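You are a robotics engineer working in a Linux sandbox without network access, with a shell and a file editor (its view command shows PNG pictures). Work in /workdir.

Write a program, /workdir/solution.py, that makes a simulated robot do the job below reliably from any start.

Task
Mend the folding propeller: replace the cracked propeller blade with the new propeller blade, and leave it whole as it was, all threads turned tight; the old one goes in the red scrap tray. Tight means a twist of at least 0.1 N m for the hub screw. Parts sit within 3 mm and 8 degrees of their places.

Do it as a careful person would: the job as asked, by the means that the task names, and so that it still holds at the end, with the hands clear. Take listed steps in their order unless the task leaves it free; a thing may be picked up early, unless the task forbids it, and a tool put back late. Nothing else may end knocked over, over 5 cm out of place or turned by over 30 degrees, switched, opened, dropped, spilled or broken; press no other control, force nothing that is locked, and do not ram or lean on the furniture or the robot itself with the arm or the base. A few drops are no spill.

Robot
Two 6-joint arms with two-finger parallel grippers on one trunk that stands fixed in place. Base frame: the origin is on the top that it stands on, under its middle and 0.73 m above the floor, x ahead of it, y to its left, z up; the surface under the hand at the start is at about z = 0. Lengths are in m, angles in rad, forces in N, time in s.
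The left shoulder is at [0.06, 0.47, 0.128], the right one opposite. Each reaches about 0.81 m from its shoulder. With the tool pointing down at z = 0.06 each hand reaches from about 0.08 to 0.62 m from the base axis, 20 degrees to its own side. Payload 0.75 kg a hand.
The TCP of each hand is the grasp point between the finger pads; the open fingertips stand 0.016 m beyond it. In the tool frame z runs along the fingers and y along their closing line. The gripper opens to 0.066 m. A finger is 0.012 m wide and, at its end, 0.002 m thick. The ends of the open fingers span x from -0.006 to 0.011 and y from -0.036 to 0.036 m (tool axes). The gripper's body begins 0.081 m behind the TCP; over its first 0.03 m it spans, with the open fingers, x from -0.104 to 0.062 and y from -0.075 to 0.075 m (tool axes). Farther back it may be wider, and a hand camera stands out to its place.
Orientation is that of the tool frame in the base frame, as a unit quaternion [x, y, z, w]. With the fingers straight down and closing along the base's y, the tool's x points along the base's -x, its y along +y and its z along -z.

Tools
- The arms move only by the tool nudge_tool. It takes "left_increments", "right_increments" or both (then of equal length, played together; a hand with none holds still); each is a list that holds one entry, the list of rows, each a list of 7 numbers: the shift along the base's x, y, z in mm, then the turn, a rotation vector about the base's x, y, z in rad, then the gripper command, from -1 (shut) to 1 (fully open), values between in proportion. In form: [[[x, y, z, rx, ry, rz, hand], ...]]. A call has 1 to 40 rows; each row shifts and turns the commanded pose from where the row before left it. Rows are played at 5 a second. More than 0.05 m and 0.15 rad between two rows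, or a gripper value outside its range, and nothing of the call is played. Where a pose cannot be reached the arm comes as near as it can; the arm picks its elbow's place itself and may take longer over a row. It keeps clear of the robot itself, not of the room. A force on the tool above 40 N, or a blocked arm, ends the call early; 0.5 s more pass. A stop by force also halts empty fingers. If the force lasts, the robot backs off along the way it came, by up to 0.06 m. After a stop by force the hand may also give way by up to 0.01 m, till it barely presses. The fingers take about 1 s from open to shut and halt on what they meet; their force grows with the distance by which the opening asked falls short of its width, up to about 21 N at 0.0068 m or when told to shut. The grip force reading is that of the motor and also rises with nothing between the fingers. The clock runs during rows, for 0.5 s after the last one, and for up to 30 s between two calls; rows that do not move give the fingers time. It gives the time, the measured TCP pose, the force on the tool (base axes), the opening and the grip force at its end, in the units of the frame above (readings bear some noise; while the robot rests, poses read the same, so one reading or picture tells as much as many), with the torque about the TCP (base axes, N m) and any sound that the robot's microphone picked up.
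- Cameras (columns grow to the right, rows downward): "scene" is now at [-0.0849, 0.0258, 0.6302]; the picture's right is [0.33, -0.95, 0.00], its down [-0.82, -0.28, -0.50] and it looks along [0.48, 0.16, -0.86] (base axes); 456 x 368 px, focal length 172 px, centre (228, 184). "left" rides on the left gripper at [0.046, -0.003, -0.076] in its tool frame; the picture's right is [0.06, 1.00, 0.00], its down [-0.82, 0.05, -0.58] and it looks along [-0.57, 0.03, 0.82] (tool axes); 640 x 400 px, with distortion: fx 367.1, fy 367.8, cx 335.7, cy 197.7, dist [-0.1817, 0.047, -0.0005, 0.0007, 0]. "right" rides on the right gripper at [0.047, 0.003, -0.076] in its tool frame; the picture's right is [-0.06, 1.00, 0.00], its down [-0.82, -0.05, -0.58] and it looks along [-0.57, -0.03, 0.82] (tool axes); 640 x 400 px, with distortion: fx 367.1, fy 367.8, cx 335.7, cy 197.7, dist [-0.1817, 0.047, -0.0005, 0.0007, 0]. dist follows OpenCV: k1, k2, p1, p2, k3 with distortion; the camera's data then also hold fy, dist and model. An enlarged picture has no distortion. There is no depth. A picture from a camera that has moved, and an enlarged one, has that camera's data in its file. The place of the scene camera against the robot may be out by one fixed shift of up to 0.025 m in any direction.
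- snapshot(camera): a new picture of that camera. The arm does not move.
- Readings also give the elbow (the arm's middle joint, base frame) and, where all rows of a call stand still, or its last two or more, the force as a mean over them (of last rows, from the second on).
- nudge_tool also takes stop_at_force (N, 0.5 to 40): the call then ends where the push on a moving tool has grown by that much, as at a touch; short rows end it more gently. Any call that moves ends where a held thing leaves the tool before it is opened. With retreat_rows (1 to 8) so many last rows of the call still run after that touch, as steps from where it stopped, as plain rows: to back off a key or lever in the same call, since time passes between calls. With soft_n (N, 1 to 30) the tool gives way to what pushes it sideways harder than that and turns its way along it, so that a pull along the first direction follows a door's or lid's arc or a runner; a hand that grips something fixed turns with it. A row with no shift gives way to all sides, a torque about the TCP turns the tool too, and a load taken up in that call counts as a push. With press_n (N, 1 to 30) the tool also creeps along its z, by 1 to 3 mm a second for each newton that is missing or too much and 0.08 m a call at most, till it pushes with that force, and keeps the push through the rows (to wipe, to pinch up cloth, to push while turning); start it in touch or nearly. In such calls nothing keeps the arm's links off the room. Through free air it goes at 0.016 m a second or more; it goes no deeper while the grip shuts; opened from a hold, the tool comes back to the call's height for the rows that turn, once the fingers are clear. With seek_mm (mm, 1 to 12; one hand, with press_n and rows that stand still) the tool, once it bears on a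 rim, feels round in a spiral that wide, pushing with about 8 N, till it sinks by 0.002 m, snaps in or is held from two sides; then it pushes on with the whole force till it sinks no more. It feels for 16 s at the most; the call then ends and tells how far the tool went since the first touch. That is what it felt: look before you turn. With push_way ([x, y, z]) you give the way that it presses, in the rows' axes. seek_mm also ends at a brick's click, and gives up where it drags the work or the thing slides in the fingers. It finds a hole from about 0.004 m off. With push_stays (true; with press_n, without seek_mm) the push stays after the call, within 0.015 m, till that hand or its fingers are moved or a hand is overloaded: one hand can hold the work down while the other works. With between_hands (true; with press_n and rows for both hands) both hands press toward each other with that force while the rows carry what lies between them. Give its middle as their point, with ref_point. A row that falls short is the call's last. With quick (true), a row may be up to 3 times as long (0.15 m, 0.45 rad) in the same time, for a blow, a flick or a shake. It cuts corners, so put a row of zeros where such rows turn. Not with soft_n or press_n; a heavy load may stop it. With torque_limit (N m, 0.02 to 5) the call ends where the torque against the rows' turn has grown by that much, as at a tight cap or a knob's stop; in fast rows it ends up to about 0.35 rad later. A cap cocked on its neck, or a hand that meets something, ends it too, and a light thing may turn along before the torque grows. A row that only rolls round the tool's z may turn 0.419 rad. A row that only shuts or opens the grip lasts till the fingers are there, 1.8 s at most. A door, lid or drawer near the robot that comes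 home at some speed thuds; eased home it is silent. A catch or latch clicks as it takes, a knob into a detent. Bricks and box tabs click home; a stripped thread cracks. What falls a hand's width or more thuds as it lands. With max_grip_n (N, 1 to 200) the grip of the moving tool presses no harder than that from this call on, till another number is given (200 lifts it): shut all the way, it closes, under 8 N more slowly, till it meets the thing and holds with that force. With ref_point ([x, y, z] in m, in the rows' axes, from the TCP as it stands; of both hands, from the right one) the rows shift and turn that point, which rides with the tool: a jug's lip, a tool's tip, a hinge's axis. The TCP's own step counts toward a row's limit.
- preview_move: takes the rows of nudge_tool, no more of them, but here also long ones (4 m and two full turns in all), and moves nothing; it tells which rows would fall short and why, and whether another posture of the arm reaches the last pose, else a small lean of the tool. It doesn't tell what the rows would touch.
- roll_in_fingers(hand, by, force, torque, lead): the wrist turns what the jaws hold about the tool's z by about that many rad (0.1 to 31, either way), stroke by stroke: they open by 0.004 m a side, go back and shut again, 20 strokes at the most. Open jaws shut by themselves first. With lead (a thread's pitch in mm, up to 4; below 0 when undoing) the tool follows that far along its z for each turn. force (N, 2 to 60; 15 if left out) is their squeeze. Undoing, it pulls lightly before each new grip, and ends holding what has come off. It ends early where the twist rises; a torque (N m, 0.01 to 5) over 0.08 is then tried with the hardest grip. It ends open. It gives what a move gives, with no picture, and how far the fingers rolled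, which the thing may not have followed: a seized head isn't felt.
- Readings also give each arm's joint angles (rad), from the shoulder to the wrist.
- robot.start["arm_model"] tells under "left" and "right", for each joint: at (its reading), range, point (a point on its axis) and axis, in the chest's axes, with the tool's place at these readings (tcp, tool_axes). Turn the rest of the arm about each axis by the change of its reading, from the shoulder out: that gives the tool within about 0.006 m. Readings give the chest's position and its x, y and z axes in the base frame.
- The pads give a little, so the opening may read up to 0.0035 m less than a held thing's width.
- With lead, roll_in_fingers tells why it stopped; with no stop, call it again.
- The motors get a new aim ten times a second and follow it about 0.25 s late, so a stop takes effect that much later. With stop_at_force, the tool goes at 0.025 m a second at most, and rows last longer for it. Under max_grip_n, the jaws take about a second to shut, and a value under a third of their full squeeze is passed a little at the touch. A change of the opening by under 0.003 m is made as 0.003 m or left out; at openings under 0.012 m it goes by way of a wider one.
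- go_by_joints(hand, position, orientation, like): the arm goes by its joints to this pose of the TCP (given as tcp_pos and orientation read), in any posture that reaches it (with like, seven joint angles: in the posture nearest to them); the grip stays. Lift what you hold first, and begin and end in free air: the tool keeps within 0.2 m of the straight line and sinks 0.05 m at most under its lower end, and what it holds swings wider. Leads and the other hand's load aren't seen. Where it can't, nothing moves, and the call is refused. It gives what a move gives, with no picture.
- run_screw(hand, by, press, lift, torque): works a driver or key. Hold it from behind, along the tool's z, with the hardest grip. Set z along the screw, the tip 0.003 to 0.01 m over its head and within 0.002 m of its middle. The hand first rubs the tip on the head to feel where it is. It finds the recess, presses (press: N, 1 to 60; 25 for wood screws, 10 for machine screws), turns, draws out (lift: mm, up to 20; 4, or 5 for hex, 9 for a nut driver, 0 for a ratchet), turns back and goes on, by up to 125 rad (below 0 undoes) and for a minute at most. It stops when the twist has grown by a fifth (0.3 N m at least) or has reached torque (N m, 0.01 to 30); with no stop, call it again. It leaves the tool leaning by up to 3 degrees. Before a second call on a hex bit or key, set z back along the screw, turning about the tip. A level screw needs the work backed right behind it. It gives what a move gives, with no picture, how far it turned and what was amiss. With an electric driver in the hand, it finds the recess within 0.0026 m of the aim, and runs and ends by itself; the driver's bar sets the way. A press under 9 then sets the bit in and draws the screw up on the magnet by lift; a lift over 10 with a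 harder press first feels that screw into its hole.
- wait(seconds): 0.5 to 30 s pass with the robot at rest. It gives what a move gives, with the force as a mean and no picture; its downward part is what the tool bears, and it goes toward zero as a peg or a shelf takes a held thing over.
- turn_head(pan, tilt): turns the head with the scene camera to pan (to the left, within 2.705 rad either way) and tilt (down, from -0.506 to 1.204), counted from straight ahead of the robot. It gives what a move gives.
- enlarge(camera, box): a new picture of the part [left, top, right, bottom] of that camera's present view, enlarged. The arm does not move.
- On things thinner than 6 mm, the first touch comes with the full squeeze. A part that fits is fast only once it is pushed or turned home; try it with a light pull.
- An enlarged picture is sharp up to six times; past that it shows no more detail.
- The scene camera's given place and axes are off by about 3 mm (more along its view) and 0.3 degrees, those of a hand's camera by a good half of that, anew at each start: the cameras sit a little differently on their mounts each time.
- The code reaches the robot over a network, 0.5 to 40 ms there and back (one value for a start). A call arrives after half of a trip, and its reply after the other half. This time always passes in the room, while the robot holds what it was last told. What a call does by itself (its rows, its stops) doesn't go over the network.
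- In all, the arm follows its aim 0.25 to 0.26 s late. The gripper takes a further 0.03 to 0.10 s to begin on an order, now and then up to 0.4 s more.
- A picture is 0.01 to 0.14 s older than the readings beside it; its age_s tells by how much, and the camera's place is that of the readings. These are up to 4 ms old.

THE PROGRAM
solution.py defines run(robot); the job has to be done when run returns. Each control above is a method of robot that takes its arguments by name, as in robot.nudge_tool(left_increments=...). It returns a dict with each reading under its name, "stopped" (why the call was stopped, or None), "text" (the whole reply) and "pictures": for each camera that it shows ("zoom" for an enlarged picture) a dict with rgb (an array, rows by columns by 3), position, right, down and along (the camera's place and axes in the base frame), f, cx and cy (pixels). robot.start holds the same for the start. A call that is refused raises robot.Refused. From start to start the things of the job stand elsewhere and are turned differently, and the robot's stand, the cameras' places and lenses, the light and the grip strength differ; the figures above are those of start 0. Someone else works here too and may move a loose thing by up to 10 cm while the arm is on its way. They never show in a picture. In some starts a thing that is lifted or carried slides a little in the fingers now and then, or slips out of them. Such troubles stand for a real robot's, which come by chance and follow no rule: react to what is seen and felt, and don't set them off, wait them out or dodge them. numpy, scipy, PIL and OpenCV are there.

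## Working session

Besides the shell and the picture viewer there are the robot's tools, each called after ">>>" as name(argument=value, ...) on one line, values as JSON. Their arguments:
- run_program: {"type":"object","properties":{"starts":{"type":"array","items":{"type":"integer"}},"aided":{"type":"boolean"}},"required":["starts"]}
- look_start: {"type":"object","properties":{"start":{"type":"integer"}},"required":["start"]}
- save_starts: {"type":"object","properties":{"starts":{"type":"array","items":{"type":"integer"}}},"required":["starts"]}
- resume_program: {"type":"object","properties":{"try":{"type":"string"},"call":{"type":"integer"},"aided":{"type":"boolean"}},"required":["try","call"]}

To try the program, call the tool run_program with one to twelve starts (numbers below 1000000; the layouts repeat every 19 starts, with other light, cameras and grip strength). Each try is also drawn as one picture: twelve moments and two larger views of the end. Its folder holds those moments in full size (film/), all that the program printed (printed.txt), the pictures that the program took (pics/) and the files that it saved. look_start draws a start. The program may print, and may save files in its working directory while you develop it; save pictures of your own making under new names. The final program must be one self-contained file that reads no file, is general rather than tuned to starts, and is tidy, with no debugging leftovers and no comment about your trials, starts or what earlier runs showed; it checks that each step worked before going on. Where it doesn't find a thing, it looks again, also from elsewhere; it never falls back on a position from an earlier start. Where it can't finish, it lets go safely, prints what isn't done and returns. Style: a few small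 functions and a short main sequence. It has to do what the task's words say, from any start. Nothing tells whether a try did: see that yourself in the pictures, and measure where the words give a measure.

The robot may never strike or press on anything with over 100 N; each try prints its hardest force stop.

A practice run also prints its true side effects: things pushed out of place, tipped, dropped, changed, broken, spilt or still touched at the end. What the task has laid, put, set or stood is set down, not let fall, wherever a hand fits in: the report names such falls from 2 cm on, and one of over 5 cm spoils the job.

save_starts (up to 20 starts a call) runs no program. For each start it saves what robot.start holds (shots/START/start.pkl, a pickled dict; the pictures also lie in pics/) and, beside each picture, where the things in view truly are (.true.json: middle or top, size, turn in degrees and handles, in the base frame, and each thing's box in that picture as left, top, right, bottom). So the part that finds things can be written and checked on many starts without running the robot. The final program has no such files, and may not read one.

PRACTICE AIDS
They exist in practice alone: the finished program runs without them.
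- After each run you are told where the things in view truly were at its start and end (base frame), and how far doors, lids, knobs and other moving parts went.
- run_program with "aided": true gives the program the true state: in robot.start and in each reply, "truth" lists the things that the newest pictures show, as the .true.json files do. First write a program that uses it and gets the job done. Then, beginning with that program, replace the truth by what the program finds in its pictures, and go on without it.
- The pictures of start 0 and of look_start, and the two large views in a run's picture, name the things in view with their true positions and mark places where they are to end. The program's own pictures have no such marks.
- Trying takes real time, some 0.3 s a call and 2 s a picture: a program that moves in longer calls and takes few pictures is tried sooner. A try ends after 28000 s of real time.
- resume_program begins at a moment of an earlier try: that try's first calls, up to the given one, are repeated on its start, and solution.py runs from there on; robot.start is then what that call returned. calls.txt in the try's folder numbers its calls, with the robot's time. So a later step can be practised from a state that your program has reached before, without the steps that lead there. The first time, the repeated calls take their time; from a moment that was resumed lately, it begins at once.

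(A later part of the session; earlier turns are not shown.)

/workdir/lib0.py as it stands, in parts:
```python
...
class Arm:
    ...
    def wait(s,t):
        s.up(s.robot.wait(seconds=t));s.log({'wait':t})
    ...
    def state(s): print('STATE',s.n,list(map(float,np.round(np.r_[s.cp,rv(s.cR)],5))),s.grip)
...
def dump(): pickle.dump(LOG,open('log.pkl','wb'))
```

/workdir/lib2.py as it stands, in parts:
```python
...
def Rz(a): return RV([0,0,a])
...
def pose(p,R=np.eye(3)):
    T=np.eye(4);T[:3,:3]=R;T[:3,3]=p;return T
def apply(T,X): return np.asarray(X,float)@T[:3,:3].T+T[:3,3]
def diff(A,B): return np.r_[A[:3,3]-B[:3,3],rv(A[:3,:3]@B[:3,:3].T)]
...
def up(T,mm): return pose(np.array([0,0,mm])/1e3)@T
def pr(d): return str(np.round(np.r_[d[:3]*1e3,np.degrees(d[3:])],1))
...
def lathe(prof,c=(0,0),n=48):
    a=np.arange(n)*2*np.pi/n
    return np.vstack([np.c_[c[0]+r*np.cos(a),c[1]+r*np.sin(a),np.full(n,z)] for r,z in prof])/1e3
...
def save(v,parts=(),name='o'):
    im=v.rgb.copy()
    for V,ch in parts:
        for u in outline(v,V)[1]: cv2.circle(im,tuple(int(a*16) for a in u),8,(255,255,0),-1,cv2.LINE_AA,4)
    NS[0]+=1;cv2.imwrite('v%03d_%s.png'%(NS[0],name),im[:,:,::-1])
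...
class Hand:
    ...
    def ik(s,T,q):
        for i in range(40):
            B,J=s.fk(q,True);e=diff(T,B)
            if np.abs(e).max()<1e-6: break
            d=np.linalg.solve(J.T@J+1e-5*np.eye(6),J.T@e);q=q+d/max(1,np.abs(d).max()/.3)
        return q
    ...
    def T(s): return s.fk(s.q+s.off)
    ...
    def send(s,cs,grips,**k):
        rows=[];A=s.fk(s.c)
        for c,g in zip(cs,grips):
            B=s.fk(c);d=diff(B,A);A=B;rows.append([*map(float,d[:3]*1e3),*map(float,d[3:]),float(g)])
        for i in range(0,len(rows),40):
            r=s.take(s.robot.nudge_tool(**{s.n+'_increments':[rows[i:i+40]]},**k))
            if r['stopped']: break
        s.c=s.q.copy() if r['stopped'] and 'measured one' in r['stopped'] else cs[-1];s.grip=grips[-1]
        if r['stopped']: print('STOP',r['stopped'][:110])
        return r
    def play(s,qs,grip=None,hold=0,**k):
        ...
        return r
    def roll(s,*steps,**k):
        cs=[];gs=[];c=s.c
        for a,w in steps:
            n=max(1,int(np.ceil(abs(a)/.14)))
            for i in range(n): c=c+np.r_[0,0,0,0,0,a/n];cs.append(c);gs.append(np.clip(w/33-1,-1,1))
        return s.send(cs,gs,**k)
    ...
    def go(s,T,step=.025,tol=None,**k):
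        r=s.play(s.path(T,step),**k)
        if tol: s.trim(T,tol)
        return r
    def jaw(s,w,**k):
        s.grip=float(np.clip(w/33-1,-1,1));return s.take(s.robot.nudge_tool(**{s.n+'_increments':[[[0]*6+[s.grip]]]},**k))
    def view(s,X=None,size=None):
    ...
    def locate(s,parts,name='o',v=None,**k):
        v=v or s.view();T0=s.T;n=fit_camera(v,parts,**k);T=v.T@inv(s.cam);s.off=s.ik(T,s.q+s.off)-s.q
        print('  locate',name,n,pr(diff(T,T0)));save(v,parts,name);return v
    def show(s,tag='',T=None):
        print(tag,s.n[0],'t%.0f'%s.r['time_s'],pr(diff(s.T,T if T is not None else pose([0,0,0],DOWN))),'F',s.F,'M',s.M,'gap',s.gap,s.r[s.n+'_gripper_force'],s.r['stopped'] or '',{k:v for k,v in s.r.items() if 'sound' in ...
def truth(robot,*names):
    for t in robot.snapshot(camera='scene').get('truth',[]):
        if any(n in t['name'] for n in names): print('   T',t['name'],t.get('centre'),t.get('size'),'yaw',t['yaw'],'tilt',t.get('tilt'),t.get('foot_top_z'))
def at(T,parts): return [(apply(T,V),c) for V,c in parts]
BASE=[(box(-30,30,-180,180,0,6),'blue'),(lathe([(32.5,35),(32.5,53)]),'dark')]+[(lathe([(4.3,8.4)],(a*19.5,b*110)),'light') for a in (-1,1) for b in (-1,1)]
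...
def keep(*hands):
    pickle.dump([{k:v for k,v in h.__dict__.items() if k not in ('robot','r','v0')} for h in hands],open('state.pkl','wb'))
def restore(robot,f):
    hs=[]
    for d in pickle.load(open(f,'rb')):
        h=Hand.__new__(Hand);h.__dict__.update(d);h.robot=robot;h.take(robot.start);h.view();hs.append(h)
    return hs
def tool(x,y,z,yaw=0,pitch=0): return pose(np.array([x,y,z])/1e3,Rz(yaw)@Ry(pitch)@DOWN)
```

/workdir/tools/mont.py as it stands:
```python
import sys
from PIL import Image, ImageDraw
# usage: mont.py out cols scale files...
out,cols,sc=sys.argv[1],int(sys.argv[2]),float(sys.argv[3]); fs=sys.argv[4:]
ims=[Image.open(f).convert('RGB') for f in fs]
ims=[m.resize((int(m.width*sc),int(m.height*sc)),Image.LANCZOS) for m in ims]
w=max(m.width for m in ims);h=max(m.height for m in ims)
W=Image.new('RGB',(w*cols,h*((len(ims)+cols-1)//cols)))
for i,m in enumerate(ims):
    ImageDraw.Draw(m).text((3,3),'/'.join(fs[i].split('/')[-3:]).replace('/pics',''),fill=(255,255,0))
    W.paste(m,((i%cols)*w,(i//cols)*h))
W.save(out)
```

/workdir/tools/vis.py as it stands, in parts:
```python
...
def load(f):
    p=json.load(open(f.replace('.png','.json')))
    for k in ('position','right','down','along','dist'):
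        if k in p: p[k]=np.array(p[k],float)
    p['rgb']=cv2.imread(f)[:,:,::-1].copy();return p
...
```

>>> resume_program(try="runs/015_start0", call=178, aided=true)

```text
start 0: the program ran to its end; ended at 327 s after 188 calls; force stops 0; side effects: none; picture: runs/020_start0/film.png
truly, at the start (base frame, m): propeller blade middle [0.305, 0.096, 0.067], turned 90.0 degrees; propeller blade middle [0.125, 0.093, 0.005], turned -66.0 degrees; hub plate middle [0.305, 0.0, 0.08], turned -90.0 degrees; spinner cap middle [0.305, 0.0, 0.094], turned -90.0 degrees; cracked propeller blade middle [0.305, -0.096, 0.067], turned -90.0 degrees; scrap top [0.42, 0.22, 0.004], turned -90.0 degrees; red scrap tray middle [0.42, 0.22, 0.011], turned -90.0 degrees; screw block middle [0.43, 0.017, 0.004], turned -120.0 degrees; propeller leaflet middle [0.589, 0.02, 0.133], turned -89.0 degrees; cross screwdriver middle [0.115, -0.178, 0.015], turned 106.0 degrees; gimbal yoke middle [0.57, -0.33, 0.033], turned -92.0 degrees; camera lens middle [0.41, 0.455, 0.015], turned -90.0 degrees; lens cap middle [0.225, 0.455, 0.006], turned -90.0 degrees
truly, at the end (base frame, m): propeller blade middle [0.305, 0.096, 0.067], turned 90.0 degrees; propeller blade middle [0.125, 0.093, 0.005], turned -66.0 degrees; hub plate middle [0.305, 0.0, 0.08], turned -90.0 degrees; hub screw middle [0.305, 0.018, 0.073], turned -90.0 degrees; hub screw middle [0.305, -0.018, 0.073], turned -114.0 degrees; spinner cap middle [0.2, -0.109, 0.018], turned -89.0 degrees; cracked propeller blade middle [0.305, -0.096, 0.067], turned -90.0 degrees; scrap top [0.42, 0.22, 0.004], turned -90.0 degrees; screw block middle [0.43, 0.017, 0.004], turned -120.0 degrees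; cross screwdriver middle [0.115, -0.178, 0.015], turned 106.0 degrees; propeller leaflet middle [0.589, 0.02, 0.133], turned -89.0 degrees; red scrap tray middle [0.42, 0.22, 0.011], turned -90.0 degrees; lens cap middle [0.225, 0.455, 0.006], turned -90.0 degrees; camera lens middle [0.41, 0.455, 0.015], turned -90.0 degrees; large silver thumb nut middle [0.225, 0.53, 0.007], turned -90.0 degrees; survey camera middle [0.41, 0.565, 0.022], turned -90.0 degrees
STOP stopped in row 40 (right hand): the torque grew by the amount asked; the commanded pose is now the measured on
0.03 0.08 turned 1.16 -0.06 -67.0 -97.0 0.0094 [  0.6   0.6  -0.1   0.6   0.4 -35.4]
STOP stopped in row 40 (right hand): the torque grew by the amount asked; the commanded pose is now the measured on
0.03 0.1 turned 1.18 0.04 -84.0 -101.0 0.0092 [  0.8   1.   -0.6   0.3   0.6 -36.3]
STOP stopped in row 9 (right hand): the held thing left the tool; the commanded pose is now the measured one
0.03 0.12 turned 0.24 0.0 -101.0 -102.0 0.0 [-1.   0.2  3.2  0.2 -0.1 17.7]
0.03 0.14 turned 1.19 0.01 -101.0 -101.0 0.0 [ -2.3  -1.2   5.3   0.2  -0.2 -36.3]
0.03 0.17 turned 1.19 0.03 -101.0 -101.0 0.0 [ -2.   -1.2   7.2   0.2  -0.2 -36.6]
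0.1 0.14 turned 1.09 0.02 -101.0 -101.0 0.0 [ -2.3  -1.8   7.7   0.2  -0.2 -30.9]
0.1 0.2 turned 1.09 0.0 -101.0 -101.0 0.0 [ -2.3  -0.7   7.6   0.4  -0.4 -30.5]
0.3 0.2 turned 1.19 0.02 -101.0 -101.0 0.0 [ -1.9  -0.6   7.9   0.5  -0.5 -36.3]
0.1 , tilt: [0.0, 1.0]
fingers rolled: 0.0
strokes: 0
stopped: the jaws are shut, and hold nothing -101.0
0.15 , tilt: [0.0, 1.0]
fingers rolled: 0.995
strokes: 1 -114.0
```

```bash
cd /workdir && python - <<'E'
s=open('lib2.py').read()
s=s.replace("def roll(s,*steps,**k):","def roll(s,*steps,rate=.14,**k):").replace("abs(a)/.14","abs(a)/rate")
open('lib2.py','w').write(s)
E
cat > e.py <<'E'
def run(robot):
    L,R=restore(robot,'/workdir/runs/015_start0/state.pkl')
    def yaw(): return [t['yaw'] for t in robot.snapshot(camera='scene')['truth'] if t['name']=='hub screw'][1]
    j0=R.j[5];H=pose([.305,0,0]);T=H@tool(0,-18,92.5,1.57)
    M=at(H,BASE+[(lathe([(27,72),(27,76)]),'solid')])
    R.play([R.ik(up(R.T,-4),R.q+R.off)-R.off]);R.show('low',T);R.locate(M);R.show('low',T)
    def home(a):
        R.jaw(17);R.roll((j0+a-R.j[5],17));R.jaw(0)
    for rate in (.03,.07,.14,.14,.25,.4,.4,.4):
        home(-.55);y0=yaw()
        r=R.roll((1.0,0),rate=rate)
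        print(rate,'turned %.2f'%(R.j[5]-j0+.55),R.M[2],'lag %.0f'%((R.c[5]-R.j[5])*1e3),y0,yaw(),R.gap,pr(diff(R.T,T)),r.get('heard',''))
    R.jaw(17);save(R.view(apply(H,[0,-.018,.078]),30))
E
cat lib2.py e.py > solution.py
```

```text
(no output)
```

>>> resume_program(try="runs/015_start0", call=178, aided=true)

```text
start 0: the program ran to its end; ended at 174 s after 54 calls; force stops 0; side effects: pr clamp is still touched; picture: runs/021_start0/film.png
truly, at the start (base frame, m): propeller blade middle [0.305, 0.096, 0.067], turned 90.0 degrees; propeller blade middle [0.125, 0.093, 0.005], turned -66.0 degrees; hub plate middle [0.305, 0.0, 0.08], turned -90.0 degrees; spinner cap middle [0.305, 0.0, 0.094], turned -90.0 degrees; cracked propeller blade middle [0.305, -0.096, 0.067], turned -90.0 degrees; scrap top [0.42, 0.22, 0.004], turned -90.0 degrees; red scrap tray middle [0.42, 0.22, 0.011], turned -90.0 degrees; screw block middle [0.43, 0.017, 0.004], turned -120.0 degrees; propeller leaflet middle [0.589, 0.02, 0.133], turned -89.0 degrees; cross screwdriver middle [0.115, -0.178, 0.015], turned 106.0 degrees; gimbal yoke middle [0.57, -0.33, 0.033], turned -92.0 degrees; camera lens middle [0.41, 0.455, 0.015], turned -90.0 degrees; lens cap middle [0.225, 0.455, 0.006], turned -90.0 degrees
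truly, at the end (base frame, m): propeller blade middle [0.305, 0.096, 0.067], turned 90.0 degrees; propeller blade middle [0.125, 0.093, 0.005], turned -66.0 degrees; hub plate middle [0.305, 0.0, 0.08], turned -90.0 degrees; hub screw middle [0.305, 0.018, 0.073], turned -90.0 degrees; hub screw middle [0.305, -0.018, 0.072], turned -156.0 degrees; spinner cap middle [0.2, -0.109, 0.018], turned -89.0 degrees; cracked propeller blade middle [0.305, -0.096, 0.067], turned -90.0 degrees; scrap top [0.42, 0.22, 0.004], turned -90.0 degrees; cross screwdriver middle [0.115, -0.178, 0.015], turned 106.0 degrees; propeller leaflet middle [0.589, 0.02, 0.133], turned -89.0 degrees; red scrap tray middle [0.42, 0.22, 0.011], turned -90.0 degrees; lens cap middle [0.225, 0.455, 0.006], turned -90.0 degrees; camera lens middle [0.41, 0.455, 0.015], turned -90.0 degrees; large silver thumb nut middle [0.225, 0.53, 0.007], turned -90.0 degrees; survey camera middle [0.41, 0.565, 0.022], turned -90.0 degrees; pan motor middle [0.225, 0.605, 0.01], turned -90.0 degrees
low r t122 [-0.9 -1.2 -1.7  0.4  0.   0.2] F [ 0.3 -0.5  7.1] M [-0.45  0.17 -0.04] gap 0.0184 0.4  
  locate o (112, 142) [-0.  -0.   0.1 -0.   0.  -0. ]
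low r t122 [-0.1  0.5 -1.2  0.4  0.2  0.3] F [ 0.3 -0.5  7.1] M [-0.45  0.17 -0.04] gap 0.0184 0.4  
0.03 turned 0.99 0.08 lag 12 -90.0 -127.0 0.0099 [  0.2   0.6  -1.4   0.9  -0.1 -25.1] 
0.07 turned 1.00 0.02 lag 10 -127.0 -138.0 0.0097 [  0.2   0.5  -1.6   0.9   0.  -25.7] 
0.14 turned 1.00 0.05 lag 7 -138.0 -143.0 0.0097 [  0.1   0.3  -1.7   0.8   0.  -25.9] 
0.14 turned 0.99 0.03 lag 8 -143.0 -146.0 0.0097 [ -0.2   0.7  -1.6   0.8   0.  -25.6] 
0.25 turned 1.00 0.04 lag 10 -146.0 -149.0 0.0097 [  0.5   0.8  -1.7   0.8   0.2 -25.7] 
0.4 turned 0.99 0.0 lag 12 -149.0 -152.0 0.0099 [ -0.    0.2  -1.6   0.8   0.2 -25.5] 
0.4 turned 0.99 0.08 lag 15 -152.0 -154.0 0.0099 [  0.2   0.3  -1.6   0.9   0.3 -25.5] 
0.4 turned 0.99 0.11 lag 16 -154.0 -156.0 0.0099 [  0.1   0.4  -1.7   0.8   0.2 -25.6]
```

```bash
cd /workdir
cat > e.py <<'E'
def run(robot):
    L,R=restore(robot,'/workdir/runs/015_start0/state.pkl')
    def yaw(): return [t['yaw'] for t in robot.snapshot(camera='scene')['truth'] if t['name']=='hub screw'][1]
    j0=R.j[5];H=pose([.305,0,0]);T=H@tool(0,-18,92.5,1.57)
    R.play([R.ik(up(R.T,-4),R.q+R.off)-R.off])
    def home(a):
        R.jaw(17);R.roll((j0+a-.06-R.j[5],17),(.06,17));R.jaw(0)
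    for rate,lim in ((.03,.06),(.03,.08),(.03,.1),(.03,.12),(.03,.14),(.03,.16),(.07,.1),(.07,.12),(.07,.14),(.07,.16),(.07,.18),(.14,.12),(.14,.15),(.14,.18),(.14,.21),(.3,.15),(.3,.2),(.3,.25)):
        home(-.5);y0=yaw();c=R.c.copy();j=R.j[5]
        r=R.roll((.9,0),rate=rate,torque_limit=lim)
        if r['stopped']: R.c=np.r_[c[:5],R.q[5]]
        print(rate,lim,'turned %.2f'%(R.j[5]-j),y0,yaw(),R.gap,pr(diff(R.T,T))[:16],r.get('heard',''),(r['stopped'] or '')[30:45])
    R.jaw(17);save(R.view(apply(H,[0,-.018,.078]),30))
E
sed -i "s/        if r\['stopped'\]: print('STOP'/        if r['stopped'] and 'torque' not in r['stopped']: print('STOP'/" lib2.py
cat lib2.py e.py > solution.py
```

```text
(no output)
```

>>> resume_program(try="runs/015_start0", call=178, aided=true)

```text
start 0: the program ran to its end; ended at 303 s after 113 calls; force stops 0; side effects: pr clamp is still touched; picture: runs/022_start0/film.png
truly, at the start (base frame, m): propeller blade middle [0.305, 0.096, 0.067], turned 90.0 degrees; propeller blade middle [0.125, 0.093, 0.005], turned -66.0 degrees; hub plate middle [0.305, 0.0, 0.08], turned -90.0 degrees; spinner cap middle [0.305, 0.0, 0.094], turned -90.0 degrees; cracked propeller blade middle [0.305, -0.096, 0.067], turned -90.0 degrees; scrap top [0.42, 0.22, 0.004], turned -90.0 degrees; red scrap tray middle [0.42, 0.22, 0.011], turned -90.0 degrees; screw block middle [0.43, 0.017, 0.004], turned -120.0 degrees; propeller leaflet middle [0.589, 0.02, 0.133], turned -89.0 degrees; cross screwdriver middle [0.115, -0.178, 0.015], turned 106.0 degrees; gimbal yoke middle [0.57, -0.33, 0.033], turned -92.0 degrees; camera lens middle [0.41, 0.455, 0.015], turned -90.0 degrees; lens cap middle [0.225,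 0.455, 0.006], turned -90.0 degrees
truly, at the end (base frame, m): propeller blade middle [0.305, 0.096, 0.067], turned 90.0 degrees; propeller blade middle [0.125, 0.093, 0.005], turned -66.0 degrees; hub plate middle [0.305, 0.0, 0.08], turned -91.0 degrees; hub screw middle [0.305, 0.018, 0.073], turned -89.0 degrees; hub screw middle [0.305, -0.018, 0.073], turned 151.0 degrees; spinner cap middle [0.2, -0.109, 0.018], turned -89.0 degrees; cracked propeller blade middle [0.305, -0.096, 0.067], turned -90.0 degrees; scrap top [0.42, 0.22, 0.004], turned -90.0 degrees; screw block middle [0.43, 0.017, 0.004], turned -120.0 degrees; cross screwdriver middle [0.115, -0.178, 0.015], turned 106.0 degrees; propeller leaflet middle [0.589, 0.02, 0.133], turned -89.0 degrees; red scrap tray middle [0.42, 0.22, 0.011], turned -90.0 degrees; lens cap middle [0.225, 0.455, 0.006], turned -90.0 degrees; camera lens middle [0.41, 0.455, 0.015], turned -90.0 degrees; large silver thumb nut middle [0.225, 0.53, 0.007], turned -90.0 degrees; survey camera middle [0.41, 0.565, 0.022], turned -90.0 degrees
0.03 0.06 turned 0.89 -90.0 -125.0 0.0099 [  0.3   1.1  -1  
0.03 0.08 turned 0.89 -125.0 -146.0 0.0097 [  0.1   0.6  -1  
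0.03 0.1 turned 0.89 -146.0 -161.0 0.0099 [  0.3   0.7  -1  
0.03 0.12 turned 0.89 -161.0 -172.0 0.0097 [  0.3   0.4  -1  
0.03 0.14 turned 0.89 -172.0 178.0 0.0097 [ -0.    0.8  -1  
0.03 0.16 turned 0.89 178.0 172.0 0.0097 [ -0.    0.2  -1  
0.07 0.1 turned 0.90 172.0 168.0 0.0099 [  0.2   0.5  -1  
0.07 0.12 turned 0.89 168.0 164.0 0.0097 [  0.    0.6  -1  
0.07 0.14 turned 0.89 164.0 160.0 0.0099 [ -0.3  -0.2  -1  
0.07 0.16 turned 0.89 160.0 156.0 0.0099 [ -0.2  -0.2  -1  
0.07 0.18 turned 0.89 156.0 152.0 0.0097 [ -0.1   0.3  -1  
0.14 0.12 turned 0.89 152.0 151.0 0.0097 [ -0.2  -0.1  -1  
0.14 0.15 turned 0.90 151.0 151.0 0.0094 [  0.2   1.3  -0  
0.14 0.18 turned 0.89 151.0 151.0 0.0097 [ -0.3  -0.3  -1  
0.14 0.21 turned 0.90 151.0 151.0 0.0094 [ -0.2   0.4  -0  
0.3 0.15 turned 0.90 151.0 151.0 0.0094 [  0.6   1.9  -0  
0.3 0.2 turned 0.89 151.0 151.0 0.0094 [  0.2   1.1  -0  
0.3 0.25 turned 0.89 151.0 151.0 0.0094 [ -0.2   0.4  -0
```

```bash
cd /workdir
python - <<'E'
import json,glob,numpy as np
for s in range(19):
    f=glob.glob(f'shots/{s}/pics/*scene*.true.json')[0];T={}
    for t in json.load(open(f))['things']:
        T.setdefault(t['name'],[]).append(t)
    def g(n,k=0):
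        if n not in T: return '-'
        t=T[n][k];return '(%4.0f %4.0f %4.0f)'%(t['centre'][0]*1e3,t['centre'][1]*1e3,t['yaw'])
    h=np.array(T['spinner cap'][0]['centre'][:2]);d=np.hypot(h[0]-.06,h[1]+.018+.47)
    nb=[i for i,t in enumerate(T['propeller blade']) if t['centre'][2]<.02]
    print('%2d'%s,'hub',g('spinner cap'),'zmax %.0f'%(1e3*(np.sqrt(.604**2-d*d)+.128-.2)),'drv',g('cross screwdriver'),'new',g('propeller blade',nb[0]) if nb else '-','tray',g('red scrap tray'),'blk',g('screw block'))
E
python -c "
import pickle
s=pickle.load(open('/workdir/shots/0/start.pkl','rb'));m=s['arm_model']['right'];print(m['range'])"
```

```text
 0 hub ( 305    0  -90) zmax 186 drv ( 115 -178  106) new ( 125   93  -66) tray ( 420  220  -90) blk ( 430   17 -120)
 1 hub ( 355  -50  -90) zmax 221 drv ( 173 -236   78) new ( 194   57 -133) tray ( 470  170  -90) blk ( 423 -137  -96)
 2 hub ( 355  -50  -90) zmax 221 drv ( 377 -308   45) new ( 185   82  171) tray ( 470  170  -90) blk ( 455 -158 -113)
 3 hub ( 255  -50  -90) zmax 295 drv ( 115 -156   61) new ( 190  233 -125) tray ( 347   28  -89) blk ( 347 -211  -62)
 4 hub ( 355 -150  -90) zmax 332 drv ( 269 -349  114) new ( 162  -85  -46) tray ( 470   70  -90) blk ( 462 -307 -124)
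 5 hub ( 305  -50  -90) zmax 264 drv ( 134 -133  118) new (  61  144   33) tray ( 420  170  -90) blk ( 402 -201 -113)
 6 hub ( 305  -50  -90) zmax 264 drv ( 156 -258   78) new ( 142   74 -128) tray ( 420  170  -90) blk ( 386  -32  -77)
 7 hub ( 355  -50  -90) zmax 221 drv ( 175 -215   52) new ( 173   41 -155) tray ( 470  170  -90) blk ( 459 -202  -72)
 8 hub ( 355  -50  -90) zmax 221 drv ( 165 -235   67) new ( 191   49  -26) tray ( 470  170  -90) blk ( 462 -112 -117)
 9 hub ( 255  -50  -90) zmax 295 drv (  37 -174  102) new ( 164   31  -69) tray ( 370  170  -90) blk ( 382 -201  -83)
10 hub ( 305 -100  -90) zmax 321 drv ( 143 -237  109) new ( 228  184   71) tray ( 420  120  -90) blk ( 400 -156 -108)
11 hub ( 355  -50  -90) zmax 221 drv ( 240 -141   92) new ( 185  105   28) tray ( 470  170  -90) blk ( 461 -139  -57)
12 hub ( 305  -50  -90) zmax 264 drv ( 127 -152   92) new ( 156   84  -91) tray ( 420  170  -90) blk ( 429 -169 -122)
13 hub ( 355 -100  -90) zmax 285 drv ( 230 -281  114) new ( 309  201   -4) tray ( 470  120  -90) blk ( 485 -187  -80)
14 hub ( 355 -100  -90) zmax 285 drv ( 126 -173  122) new ( 179   53   30) tray ( 470  120  -90) blk ( 507 -134  -90)
15 hub ( 305 -100  -90) zmax 321 drv ( 123 -203  111) new ( 129   74  -79) tray ( 420  120  -90) blk ( 419 -137 -107)
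16 hub ( 355  -50  -90) zmax 221 drv ( 229 -258   85) new ( 175    3 -171) tray ( 424   50  -90) blk ( 433 -214 -109)
17 hub ( 305 -100  -90) zmax 321 drv ( 142 -205   65) new (  61  107  178) tray ( 420  120  -90) blk ( 408 -122 -104)
18 hub ( 305 -100  -90) zmax 321 drv ( 110 -225   91) new ( 186  161  144) tray ( 420  120  -90) blk ( 406 -130 -117)
[[-3.05433, 3.05433], [-1.81514, 1.22173], [0.0, 0.0], [0.03491, 3.10669], [-3.05433, 3.05433], [-1.8326, 2.19911], [-3.05433, 3.05433]]
```

```bash
cd /workdir && cat > e.py <<'E'
def run(robot):
    L,R=restore(robot,'/workdir/runs/015_start0/state.pkl')
    def yaw(): return [t['yaw'] for t in robot.snapshot(camera='scene')['truth'] if t['name']=='hub screw'][1]
    j0=R.j[5];H=pose([.305,0,0]);T=H@tool(0,-18,92.5,1.57)
    R.play([R.ik(up(R.T,-8),R.q+R.off)-R.off])
    def home(a,w=17):
        R.jaw(w);R.roll((j0+a-.06-R.j[5],w),(.06,w));R.jaw(0)
    def test(rate,lim,ang=.9,a0=-.5,w=17):
        home(a0,w);y0=yaw();c=R.c.copy();j=R.j[5]
        r=R.roll((ang,0),rate=rate,torque_limit=lim)
        lag=(R.c[5]-R.j[5])*1e3
        if r['stopped']: R.c=np.r_[c[:5],R.q[5]]
        print(rate,lim,'turned %.2f'%(R.j[5]-j),y0,yaw(),R.gap,pr(diff(R.T,T))[:17],'lag %.0f'%lag,R.M[2],r.get('heard',''),(r['stopped'] or '')[30:45])
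    for lim in (.3,.3,.3,.09,.08,.07,.06,.05,.04,.03): test(.05,lim)
    for lim in (.08,.06,.04): test(.05,lim,-.9,.4)
E
cat lib2.py e.py > solution.py
```

```text
(no output)
```

>>> resume_program(try="runs/015_start0", call=178, aided=true)

```text
start 0: the program ran to its end; ended at 236 s after 81 calls; force stops 0; side effects: pr screw1 is still touched; picture: runs/023_start0/film.png
truly, at the start (base frame, m): propeller blade middle [0.305, 0.096, 0.067], turned 90.0 degrees; propeller blade middle [0.125, 0.093, 0.005], turned -66.0 degrees; hub plate middle [0.305, 0.0, 0.08], turned -90.0 degrees; spinner cap middle [0.305, 0.0, 0.094], turned -90.0 degrees; cracked propeller blade middle [0.305, -0.096, 0.067], turned -90.0 degrees; scrap top [0.42, 0.22, 0.004], turned -90.0 degrees; red scrap tray middle [0.42, 0.22, 0.011], turned -90.0 degrees; screw block middle [0.43, 0.017, 0.004], turned -120.0 degrees; propeller leaflet middle [0.589, 0.02, 0.133], turned -89.0 degrees; cross screwdriver middle [0.115, -0.178, 0.015], turned 106.0 degrees; gimbal yoke middle [0.57, -0.33, 0.033], turned -92.0 degrees; camera lens middle [0.41, 0.455, 0.015], turned -90.0 degrees; lens cap middle [0.225, 0.455, 0.006], turned -90.0 degrees
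truly, at the end (base frame, m): propeller blade middle [0.305, 0.096, 0.067], turned 90.0 degrees; propeller blade middle [0.125, 0.093, 0.005], turned -66.0 degrees; hub plate middle [0.305, 0.0, 0.08], turned -90.0 degrees; hub screw middle [0.305, 0.018, 0.073], turned -90.0 degrees; hub screw middle [0.305, -0.018, 0.073], turned -156.0 degrees; spinner cap middle [0.2, -0.109, 0.018], turned -89.0 degrees; cracked propeller blade middle [0.305, -0.096, 0.067], turned -90.0 degrees; scrap top [0.42, 0.22, 0.004], turned -90.0 degrees; screw block middle [0.43, 0.017, 0.004], turned -120.0 degrees; cross screwdriver middle [0.115, -0.178, 0.015], turned 106.0 degrees; propeller leaflet middle [0.589, 0.02, 0.133], turned -89.0 degrees; red scrap tray middle [0.42, 0.22, 0.011], turned -90.0 degrees; lens cap middle [0.225, 0.455, 0.006], turned -90.0 degrees; camera lens middle [0.41, 0.455, 0.015], turned -90.0 degrees; large silver thumb nut middle [0.225, 0.53, 0.007], turned -90.0 degrees; survey camera middle [0.41, 0.565, 0.022], turned -90.0 degrees
0.05 0.3 turned 0.88 -90.0 -125.0 0.0099 [  0.8   1.3  -1. lag 18 0.09  
0.05 0.3 turned 0.88 -125.0 -137.0 0.0097 [  0.5   1.6  -1. lag 15 0.09  
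0.05 0.3 turned 0.87 -137.0 -147.0 0.0097 [  0.7   1.6  -1. lag 19 0.1  
0.05 0.09 turned 0.32 -147.0 -151.0 0.0097 [-0.4  0.9 -1.6   lag 1 -0.08   the torque gre
0.05 0.08 turned 0.89 -150.0 -156.0 0.0099 [ -0.1   0.5  -1. lag 20 0.13  
0.05 0.07 turned 0.90 -156.0 -156.0 0.0094 [  0.    0.3  -0. lag 14 0.08  
0.05 0.06 turned 0.61 -156.0 -156.0 0.0094 [-0.1  0.6 -0.6   lag -0 0.01  : the torque gr
0.05 0.05 turned 0.90 -156.0 -156.0 0.0094 [  0.2   0.4  -0. lag 11 0.04  
0.05 0.04 turned 0.62 -156.0 -156.0 0.0094 [ 0.   0.9 -0.4   lag 0 -0.03  : the torque gr
0.05 0.03 turned 0.08 -156.0 -156.0 0.0097 [-0.7  1.1 -0.3   lag -1 -0.06   the torque gre
0.05 0.08 turned -0.46 -156.0 -156.0 0.0092 [-0.4  0.3 -1.    lag -0 0.0  : the torque gr
0.05 0.06 turned -0.89 -156.0 -156.0 0.0097 [-0.4  0.2 -0.6   lag -17 -0.06  
0.05 0.04 turned -0.07 -156.0 -156.0 0.0099 [ -0.1   0.2  -1. lag -0 0.1   the torque gre
```

```bash
cd /workdir && cat > e.py <<'E'
def run(robot):
    L,R=restore(robot,'/workdir/runs/015_start0/state.pkl')
    def yaw(): return [t['yaw'] for t in robot.snapshot(camera='scene')['truth'] if t['name']=='hub screw'][1]
    j0=R.j[5];H=pose([.305,0,0]);M=at(H,BASE+[(lathe([(27,72),(27,76)]),'solid')])
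    for dx in (-3,0,2,4,6):
        T=H@tool(0,-18+dx,92.5,1.57);R.jaw(18)
        R.go(up(T,6),tol=1);R.locate(M);R.go(up(T,3),tol=1)
        R.play([R.ik(up(T,-5),R.q+R.off)-R.off]);R.jaw(0);R.show('x%d'%dx,T);R.locate(M);save(R.view(apply(H,[0,-.018,.078]),22))
        for a in (.3,-.6,.3):
            y0=yaw();R.roll((a,0),rate=.05);print('    ',a,y0,yaw(),R.gap,'lag %.0f'%((R.c[5]-R.j[5])*1e3),R.M[2],pr(diff(R.T,T))[:18])
E
sed -i "s/        print('  locate',name,n,pr(diff(T,T0)));save(v,parts,name);return v/        if LOUD: print('  locate',name,n,pr(diff(T,T0)));save(v,parts,name)\n        return v/; s/^NS=\[0\]/NS=[0];LOUD=0/" lib2.py
cat lib2.py e.py > solution.py
```

```text
(no output)
```

>>> resume_program(try="runs/015_start0", call=178, aided=true)

```text
start 0: the program ran to its end; ended at 230 s after 161 calls; force stops 0; side effects: pr clamp is still touched; pr screw1 is still touched; picture: runs/024_start0/film.png
truly, at the start (base frame, m): propeller blade middle [0.305, 0.096, 0.067], turned 90.0 degrees; propeller blade middle [0.125, 0.093, 0.005], turned -66.0 degrees; hub plate middle [0.305, 0.0, 0.08], turned -90.0 degrees; spinner cap middle [0.305, 0.0, 0.094], turned -90.0 degrees; cracked propeller blade middle [0.305, -0.096, 0.067], turned -90.0 degrees; scrap top [0.42, 0.22, 0.004], turned -90.0 degrees; red scrap tray middle [0.42, 0.22, 0.011], turned -90.0 degrees; screw block middle [0.43, 0.017, 0.004], turned -120.0 degrees; propeller leaflet middle [0.589, 0.02, 0.133], turned -89.0 degrees; cross screwdriver middle [0.115, -0.178, 0.015], turned 106.0 degrees; gimbal yoke middle [0.57, -0.33, 0.033], turned -92.0 degrees; camera lens middle [0.41, 0.455, 0.015], turned -90.0 degrees; lens cap middle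 [0.225, 0.455, 0.006], turned -90.0 degrees
truly, at the end (base frame, m): propeller blade middle [0.305, 0.096, 0.067], turned 90.0 degrees; propeller blade middle [0.125, 0.093, 0.005], turned -66.0 degrees; hub plate middle [0.305, 0.0, 0.08], turned -90.0 degrees; hub screw middle [0.305, 0.018, 0.073], turned -90.0 degrees; hub screw middle [0.305, -0.018, 0.073], turned -91.0 degrees; spinner cap middle [0.2, -0.109, 0.018], turned -89.0 degrees; cracked propeller blade middle [0.305, -0.096, 0.067], turned -90.0 degrees; scrap top [0.42, 0.22, 0.004], turned -90.0 degrees; screw block middle [0.43, 0.017, 0.004], turned -120.0 degrees; cross screwdriver middle [0.115, -0.178, 0.015], turned 106.0 degrees; red scrap tray middle [0.42, 0.22, 0.011], turned -90.0 degrees; propeller leaflet middle [0.589, 0.02, 0.133], turned -89.0 degrees; lens cap middle [0.225, 0.455, 0.006], turned -90.0 degrees; camera lens middle [0.41, 0.455, 0.015], turned -90.0 degrees; large silver thumb nut middle [0.225, 0.53, 0.007], turned -90.0 degrees; survey camera middle [0.41, 0.565, 0.022], turned -90.0 degrees
x-3 r t136 [ 0.2  0.2 -1.5  0.1 -0.  -0. ] F [ -6.9 -14.    0.4] M [ 0.39 -0.07  0.05] gap 0.0097 20.8  
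     0.3 -90.0 -104.0 0.0097 lag 6 0.08 [ -1.2   0.2  -1.2
     -0.6 -104.0 -73.0 0.0094 lag -5 -0.04 [ 0.7 -0.4 -1.2 -0
     0.3 -73.0 -89.0 0.0094 lag 12 0.12 [ 0.  -0.5 -1.6 -0
x0 r t159 [-0.1  1.4 -1.5  0.2  0.   0.2] F [ -8.2 -17.3  -0.2] M [ 0.35 -0.09  0.03] gap 0.0099 21.5  
     0.3 -89.0 -105.0 0.0099 lag 11 0.09 [ -0.    1.5  -1.3
     -0.6 -105.0 -76.0 0.0099 lag -4 -0.04 [-0.8  1.8 -1.3  0
     0.3 -76.0 -92.0 0.0099 lag 6 0.01 [-0.4  1.7 -1.6  0
x2 r t182 [-0.2  1.1 -1.5  0.5 -0.2  0.4] F [ -8.3 -17.4   0. ] M [ 0.37 -0.07  0.  ] gap 0.0099 20.7  
     0.3 -92.0 -108.0 0.0099 lag 9 0.05 [  0.5   0.3  -1.2
     -0.6 -108.0 -85.0 0.0099 lag -22 -0.11 [-1.4  1.1 -1.5  0
     0.3 -85.0 -100.0 0.0099 lag 6 -0.01 [-0.5  1.4 -1.3  0
x4 r t205 [-0.3  0.7  1.6  0.8 -0.5 -0.4] F [ -6.3 -12.3  -0.3] M [ 0.01 -0.14 -0.02] gap 0.0094 21.1  
     0.3 -100.0 -100.0 0.0094 lag 0 0.0 [  0.9  -0.5   1.8
     -0.6 -100.0 -100.0 0.0092 lag -21 -0.15 [-1.8  0.3  1.5  0
     0.3 -100.0 -100.0 0.0094 lag 5 0.05 [-0.4  0.8  1.4  0
x6 r t223 [-0.6 -0.9 -1.2  0.4 -0.4  0. ] F [1.8 5.1 4.9] M [-0.32  0.26 -0.02] gap 0.0099 21.3  
     0.3 -100.0 -101.0 0.0099 lag 24 0.23 [  0.5  -2.6  -0.9
     -0.6 -101.0 -77.0 0.0099 lag -33 -0.27 [-1.4 -2.4 -1.   0
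     0.3 -77.0 -91.0 0.0099 lag 5 0.01 [-0.7 -2.1 -1.2  0
```

```bash
cd /workdir && python tools/mont.py /tmp/m.png 3 0.6 runs/024_start0/v00*.png
```

```text
(no output)
```

View /tmp/m.png

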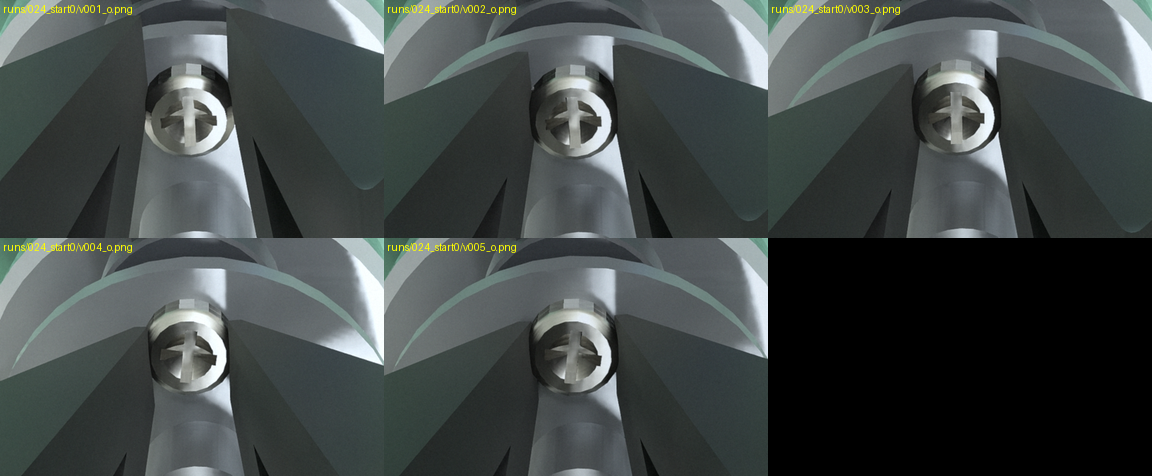

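```bash
cd /workdir
cat > e.py <<'E'
def run(robot):
    L,R=restore(robot,'/workdir/runs/015_start0/state.pkl')
    R.go(up(R.T,70));R.jaw(66)
    D=pose([.115,-.178,0],Rz(np.radians(106)))
    vs=[]
    for x,y,z,yaw,pit in ((0,-60,170,1.57,0),(-50,-40,110,1.57,0),(60,-40,110,1.57,0)):
        T=D@tool(x,y,z,yaw-3.14159,pit)@pose([0,0,0]);T=D@tool(x,-y,z,-1.57,0)
        R.go(T);v=R.view();save(v);vs.append(v)
        if z<150:
            for xx in ((-85,-45,-10) if x<0 else (30,80)):
                z=R.view(apply(D,[xx/1e3,0,.012]),28);save(z);vs.append(z)
    pickle.dump([(v.T,v.f,v.c,v.dist) for v in vs],open('vs.pkl','wb'))
    truth(robot,'driver')
E
cat lib2.py e.py > solution.py
```

```text
(no output)
```

>>> resume_program(try="runs/015_start0", call=178, aided=true)

```text
start 0: the program ran to its end; ended at 128 s after 16 calls; force stops 0; side effects: none; picture: runs/025_start0/film.png
truly, at the start (base frame, m): propeller blade middle [0.305, 0.096, 0.067], turned 90.0 degrees; propeller blade middle [0.125, 0.093, 0.005], turned -66.0 degrees; hub plate middle [0.305, 0.0, 0.08], turned -90.0 degrees; spinner cap middle [0.305, 0.0, 0.094], turned -90.0 degrees; cracked propeller blade middle [0.305, -0.096, 0.067], turned -90.0 degrees; scrap top [0.42, 0.22, 0.004], turned -90.0 degrees; red scrap tray middle [0.42, 0.22, 0.011], turned -90.0 degrees; screw block middle [0.43, 0.017, 0.004], turned -120.0 degrees; propeller leaflet middle [0.589, 0.02, 0.133], turned -89.0 degrees; cross screwdriver middle [0.115, -0.178, 0.015], turned 106.0 degrees; gimbal yoke middle [0.57, -0.33, 0.033], turned -92.0 degrees; camera lens middle [0.41, 0.455, 0.015], turned -90.0 degrees; lens cap middle [0.225, 0.455, 0.006], turned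 -90.0 degrees
truly, at the end (base frame, m): propeller blade middle [0.305, 0.096, 0.067], turned 90.0 degrees; propeller blade middle [0.125, 0.093, 0.005], turned -66.0 degrees; hub plate middle [0.305, 0.0, 0.08], turned -90.0 degrees; hub screw middle [0.305, 0.018, 0.073], turned -90.0 degrees; hub screw middle [0.305, -0.018, 0.073], turned -90.0 degrees; spinner cap middle [0.2, -0.109, 0.018], turned -89.0 degrees; cracked propeller blade middle [0.305, -0.096, 0.067], turned -90.0 degrees; scrap top [0.42, 0.22, 0.004], turned -90.0 degrees; cross screwdriver middle [0.115, -0.178, 0.015], turned 106.0 degrees; lens cap middle [0.225, 0.455, 0.006], turned -90.0 degrees; red scrap tray middle [0.42, 0.22, 0.011], turned -90.0 degrees; camera lens middle [0.41, 0.455, 0.015], turned -90.0 degrees; large silver thumb nut middle [0.225, 0.53, 0.007], turned -90.0 degrees; screw block middle [0.43, 0.017, 0.004], turned -120.0 degrees; survey camera middle [0.41, 0.565, 0.022], turned -90.0 degrees; pan motor middle [0.225, 0.605, 0.01], turned -90.0 degrees
   T cross screwdriver [0.115, -0.178, 0.015] [0.204, 0.034, 0.031] yaw 106.0 tilt 0 [0.0, 0.031]
```

```bash
cd /workdir && python tools/mont.py /tmp/m.png 3 0.75 runs/025_start0/v00*.png
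```

```text
(no output)
```

View /tmp/m.png

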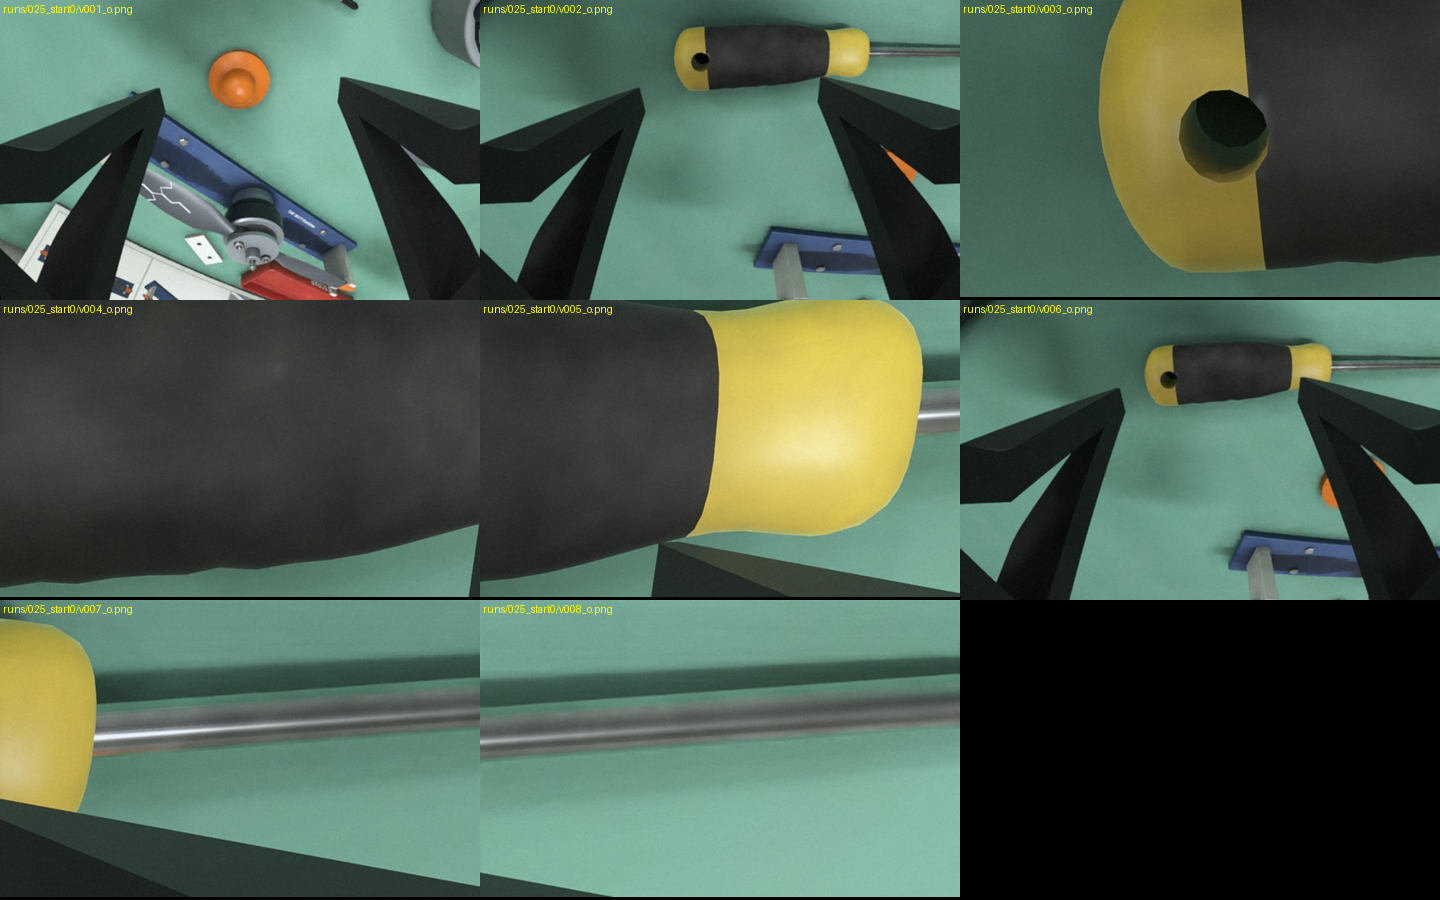

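```bash
cd /workdir
cat > e.py <<'E'
def run(robot):
    L,R=restore(robot,'/workdir/runs/015_start0/state.pkl')
    R.go(up(R.T,70));R.jaw(66)
    D=pose([.115,-.178,0],Rz(np.radians(106)))
    T=D@tool(-72,0,20,0)
    R.go(up(T,130));R.go(up(T,40),tol=2);save(R.view());R.go(T,step=.008);R.show('at',T)
    keep(L,R)
    R.jaw(0,max_grip_n=3);R.jaw(0);R.show('shut',T);save(R.view())
    for i in range(5):
        R.go(up(T,40*(i+1)),step=.008);R.show('up',T);truth(robot,'driver');save(R.view())
    for i in range(3):
        robot.wait(seconds=5);truth(robot,'driver')
    save(R.view())
E
cat lib2.py e.py > solution.py
```

```text
(no output)
```

>>> resume_program(try="runs/015_start0", call=178, aided=true)

```text
start 0: the program ran to its end; ended at 161 s after 34 calls; force stops 0; side effects: none; picture: runs/026_start0/film.png
truly, at the start (base frame, m): propeller blade middle [0.305, 0.096, 0.067], turned 90.0 degrees; propeller blade middle [0.125, 0.093, 0.005], turned -66.0 degrees; hub plate middle [0.305, 0.0, 0.08], turned -90.0 degrees; spinner cap middle [0.305, 0.0, 0.094], turned -90.0 degrees; cracked propeller blade middle [0.305, -0.096, 0.067], turned -90.0 degrees; scrap top [0.42, 0.22, 0.004], turned -90.0 degrees; red scrap tray middle [0.42, 0.22, 0.011], turned -90.0 degrees; screw block middle [0.43, 0.017, 0.004], turned -120.0 degrees; propeller leaflet middle [0.589, 0.02, 0.133], turned -89.0 degrees; cross screwdriver middle [0.115, -0.178, 0.015], turned 106.0 degrees; gimbal yoke middle [0.57, -0.33, 0.033], turned -92.0 degrees; camera lens middle [0.41, 0.455, 0.015], turned -90.0 degrees; lens cap middle [0.225, 0.455, 0.006], turned -90.0 degrees
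truly, at the end (base frame, m): propeller blade middle [0.305, 0.096, 0.067], turned 90.0 degrees; propeller blade middle [0.125, 0.093, 0.005], turned -66.0 degrees; hub plate middle [0.305, 0.0, 0.08], turned -90.0 degrees; hub screw middle [0.305, 0.018, 0.073], turned -90.0 degrees; hub screw middle [0.305, -0.018, 0.073], turned -90.0 degrees; spinner cap middle [0.2, -0.109, 0.018], turned -89.0 degrees; cracked propeller blade middle [0.305, -0.096, 0.067], turned -90.0 degrees; scrap top [0.42, 0.22, 0.004], turned -90.0 degrees; cross screwdriver middle [0.115, -0.178, 0.015], turned 106.0 degrees; lens cap middle [0.225, 0.455, 0.006], turned -90.0 degrees; red scrap tray middle [0.42, 0.22, 0.011], turned -90.0 degrees; camera lens middle [0.41, 0.455, 0.015], turned -90.0 degrees; large silver thumb nut middle [0.225, 0.53, 0.007], turned -90.0 degrees; survey camera middle [0.41, 0.565, 0.022], turned -90.0 degrees; pan motor middle [0.225, 0.605, 0.01], turned -90.0 degrees; screw block middle [0.43, 0.017, 0.004], turned -120.0 degrees
at r t130 [-0.2 -3.1 -0.7 -0.1 -0.3 -0.6] F [0.9 2.2 6. ] M [-0.33  0.18 -0.06] gap 0.066 0.2  
shut r t136 [-2.7 -3.9 -2.  -0.3  0.1 -0.1] F [-2.9 -0.8 11.6] M [-0.42  0.39  0.11] gap 0.0564 2.1  
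up r t138 [ 2.1 -1.8 41.7  0.2 -0.5 -0.1] F [-0.6  0.6 -9.6] M [ 0.32 -0.04  0.02] gap 0.0373 0.0  
   T cross screwdriver [0.115, -0.178, 0.015] [0.204, 0.034, 0.031] yaw 106.0 tilt 0 [0.0, 0.031]
up r t139 [-1.5 -2.8 78.7  0.  -0.1  0. ] F [ 1.1 -0.2 -8. ] M [ 0.32 -0.05  0.  ] gap 0.0131 0.1  
   T cross screwdriver [0.115, -0.178, 0.015] [0.204, 0.034, 0.031] yaw 106.0 tilt 0 [0.0, 0.031]
up r t141 [ -0.3  -2.7 119.2   0.1  -0.1  -0.2] F [-0.5  1.5 -7.6] M [ 0.32 -0.12  0.04] gap 0.0 2.3  
   T cross screwdriver [0.115, -0.178, 0.015] [0.204, 0.034, 0.031] yaw 106.0 tilt 0 [0.0, 0.031]
up r t143 [ -0.2  -2.1 159.9   0.2  -0.1   0.2] F [ 1.4  0.4 -8.1] M [ 0.35 -0.06  0.06] gap 0.0 2.0  
   T cross screwdriver [0.115, -0.178, 0.015] [0.204, 0.034, 0.031] yaw 106.0 tilt 0 [0.0, 0.031]
up r t145 [ -0.7  -1.  200.    0.2  -0.1  -0. ] F [-0.2 -1.5 -6.7] M [0.36 0.02 0.04] gap 0.0 1.5  
   T cross screwdriver [0.115, -0.178, 0.015] [0.204, 0.034, 0.031] yaw 106.0 tilt 0 [0.0, 0.031]
   T cross screwdriver [0.115, -0.178, 0.015] [0.204, 0.034, 0.031] yaw 106.0 tilt 0 [0.0, 0.031]
   T cross screwdriver [0.115, -0.178, 0.015] [0.204, 0.034, 0.031] yaw 106.0 tilt 0 [0.0, 0.031]
   T cross screwdriver [0.115, -0.178, 0.015] [0.204, 0.034, 0.031] yaw 106.0 tilt 0 [0.0, 0.031]
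```

```bash
cd /workdir && python tools/mont.py /tmp/m.png 4 0.5 runs/026_start0/v00*.png
```

```text
(no output)
```

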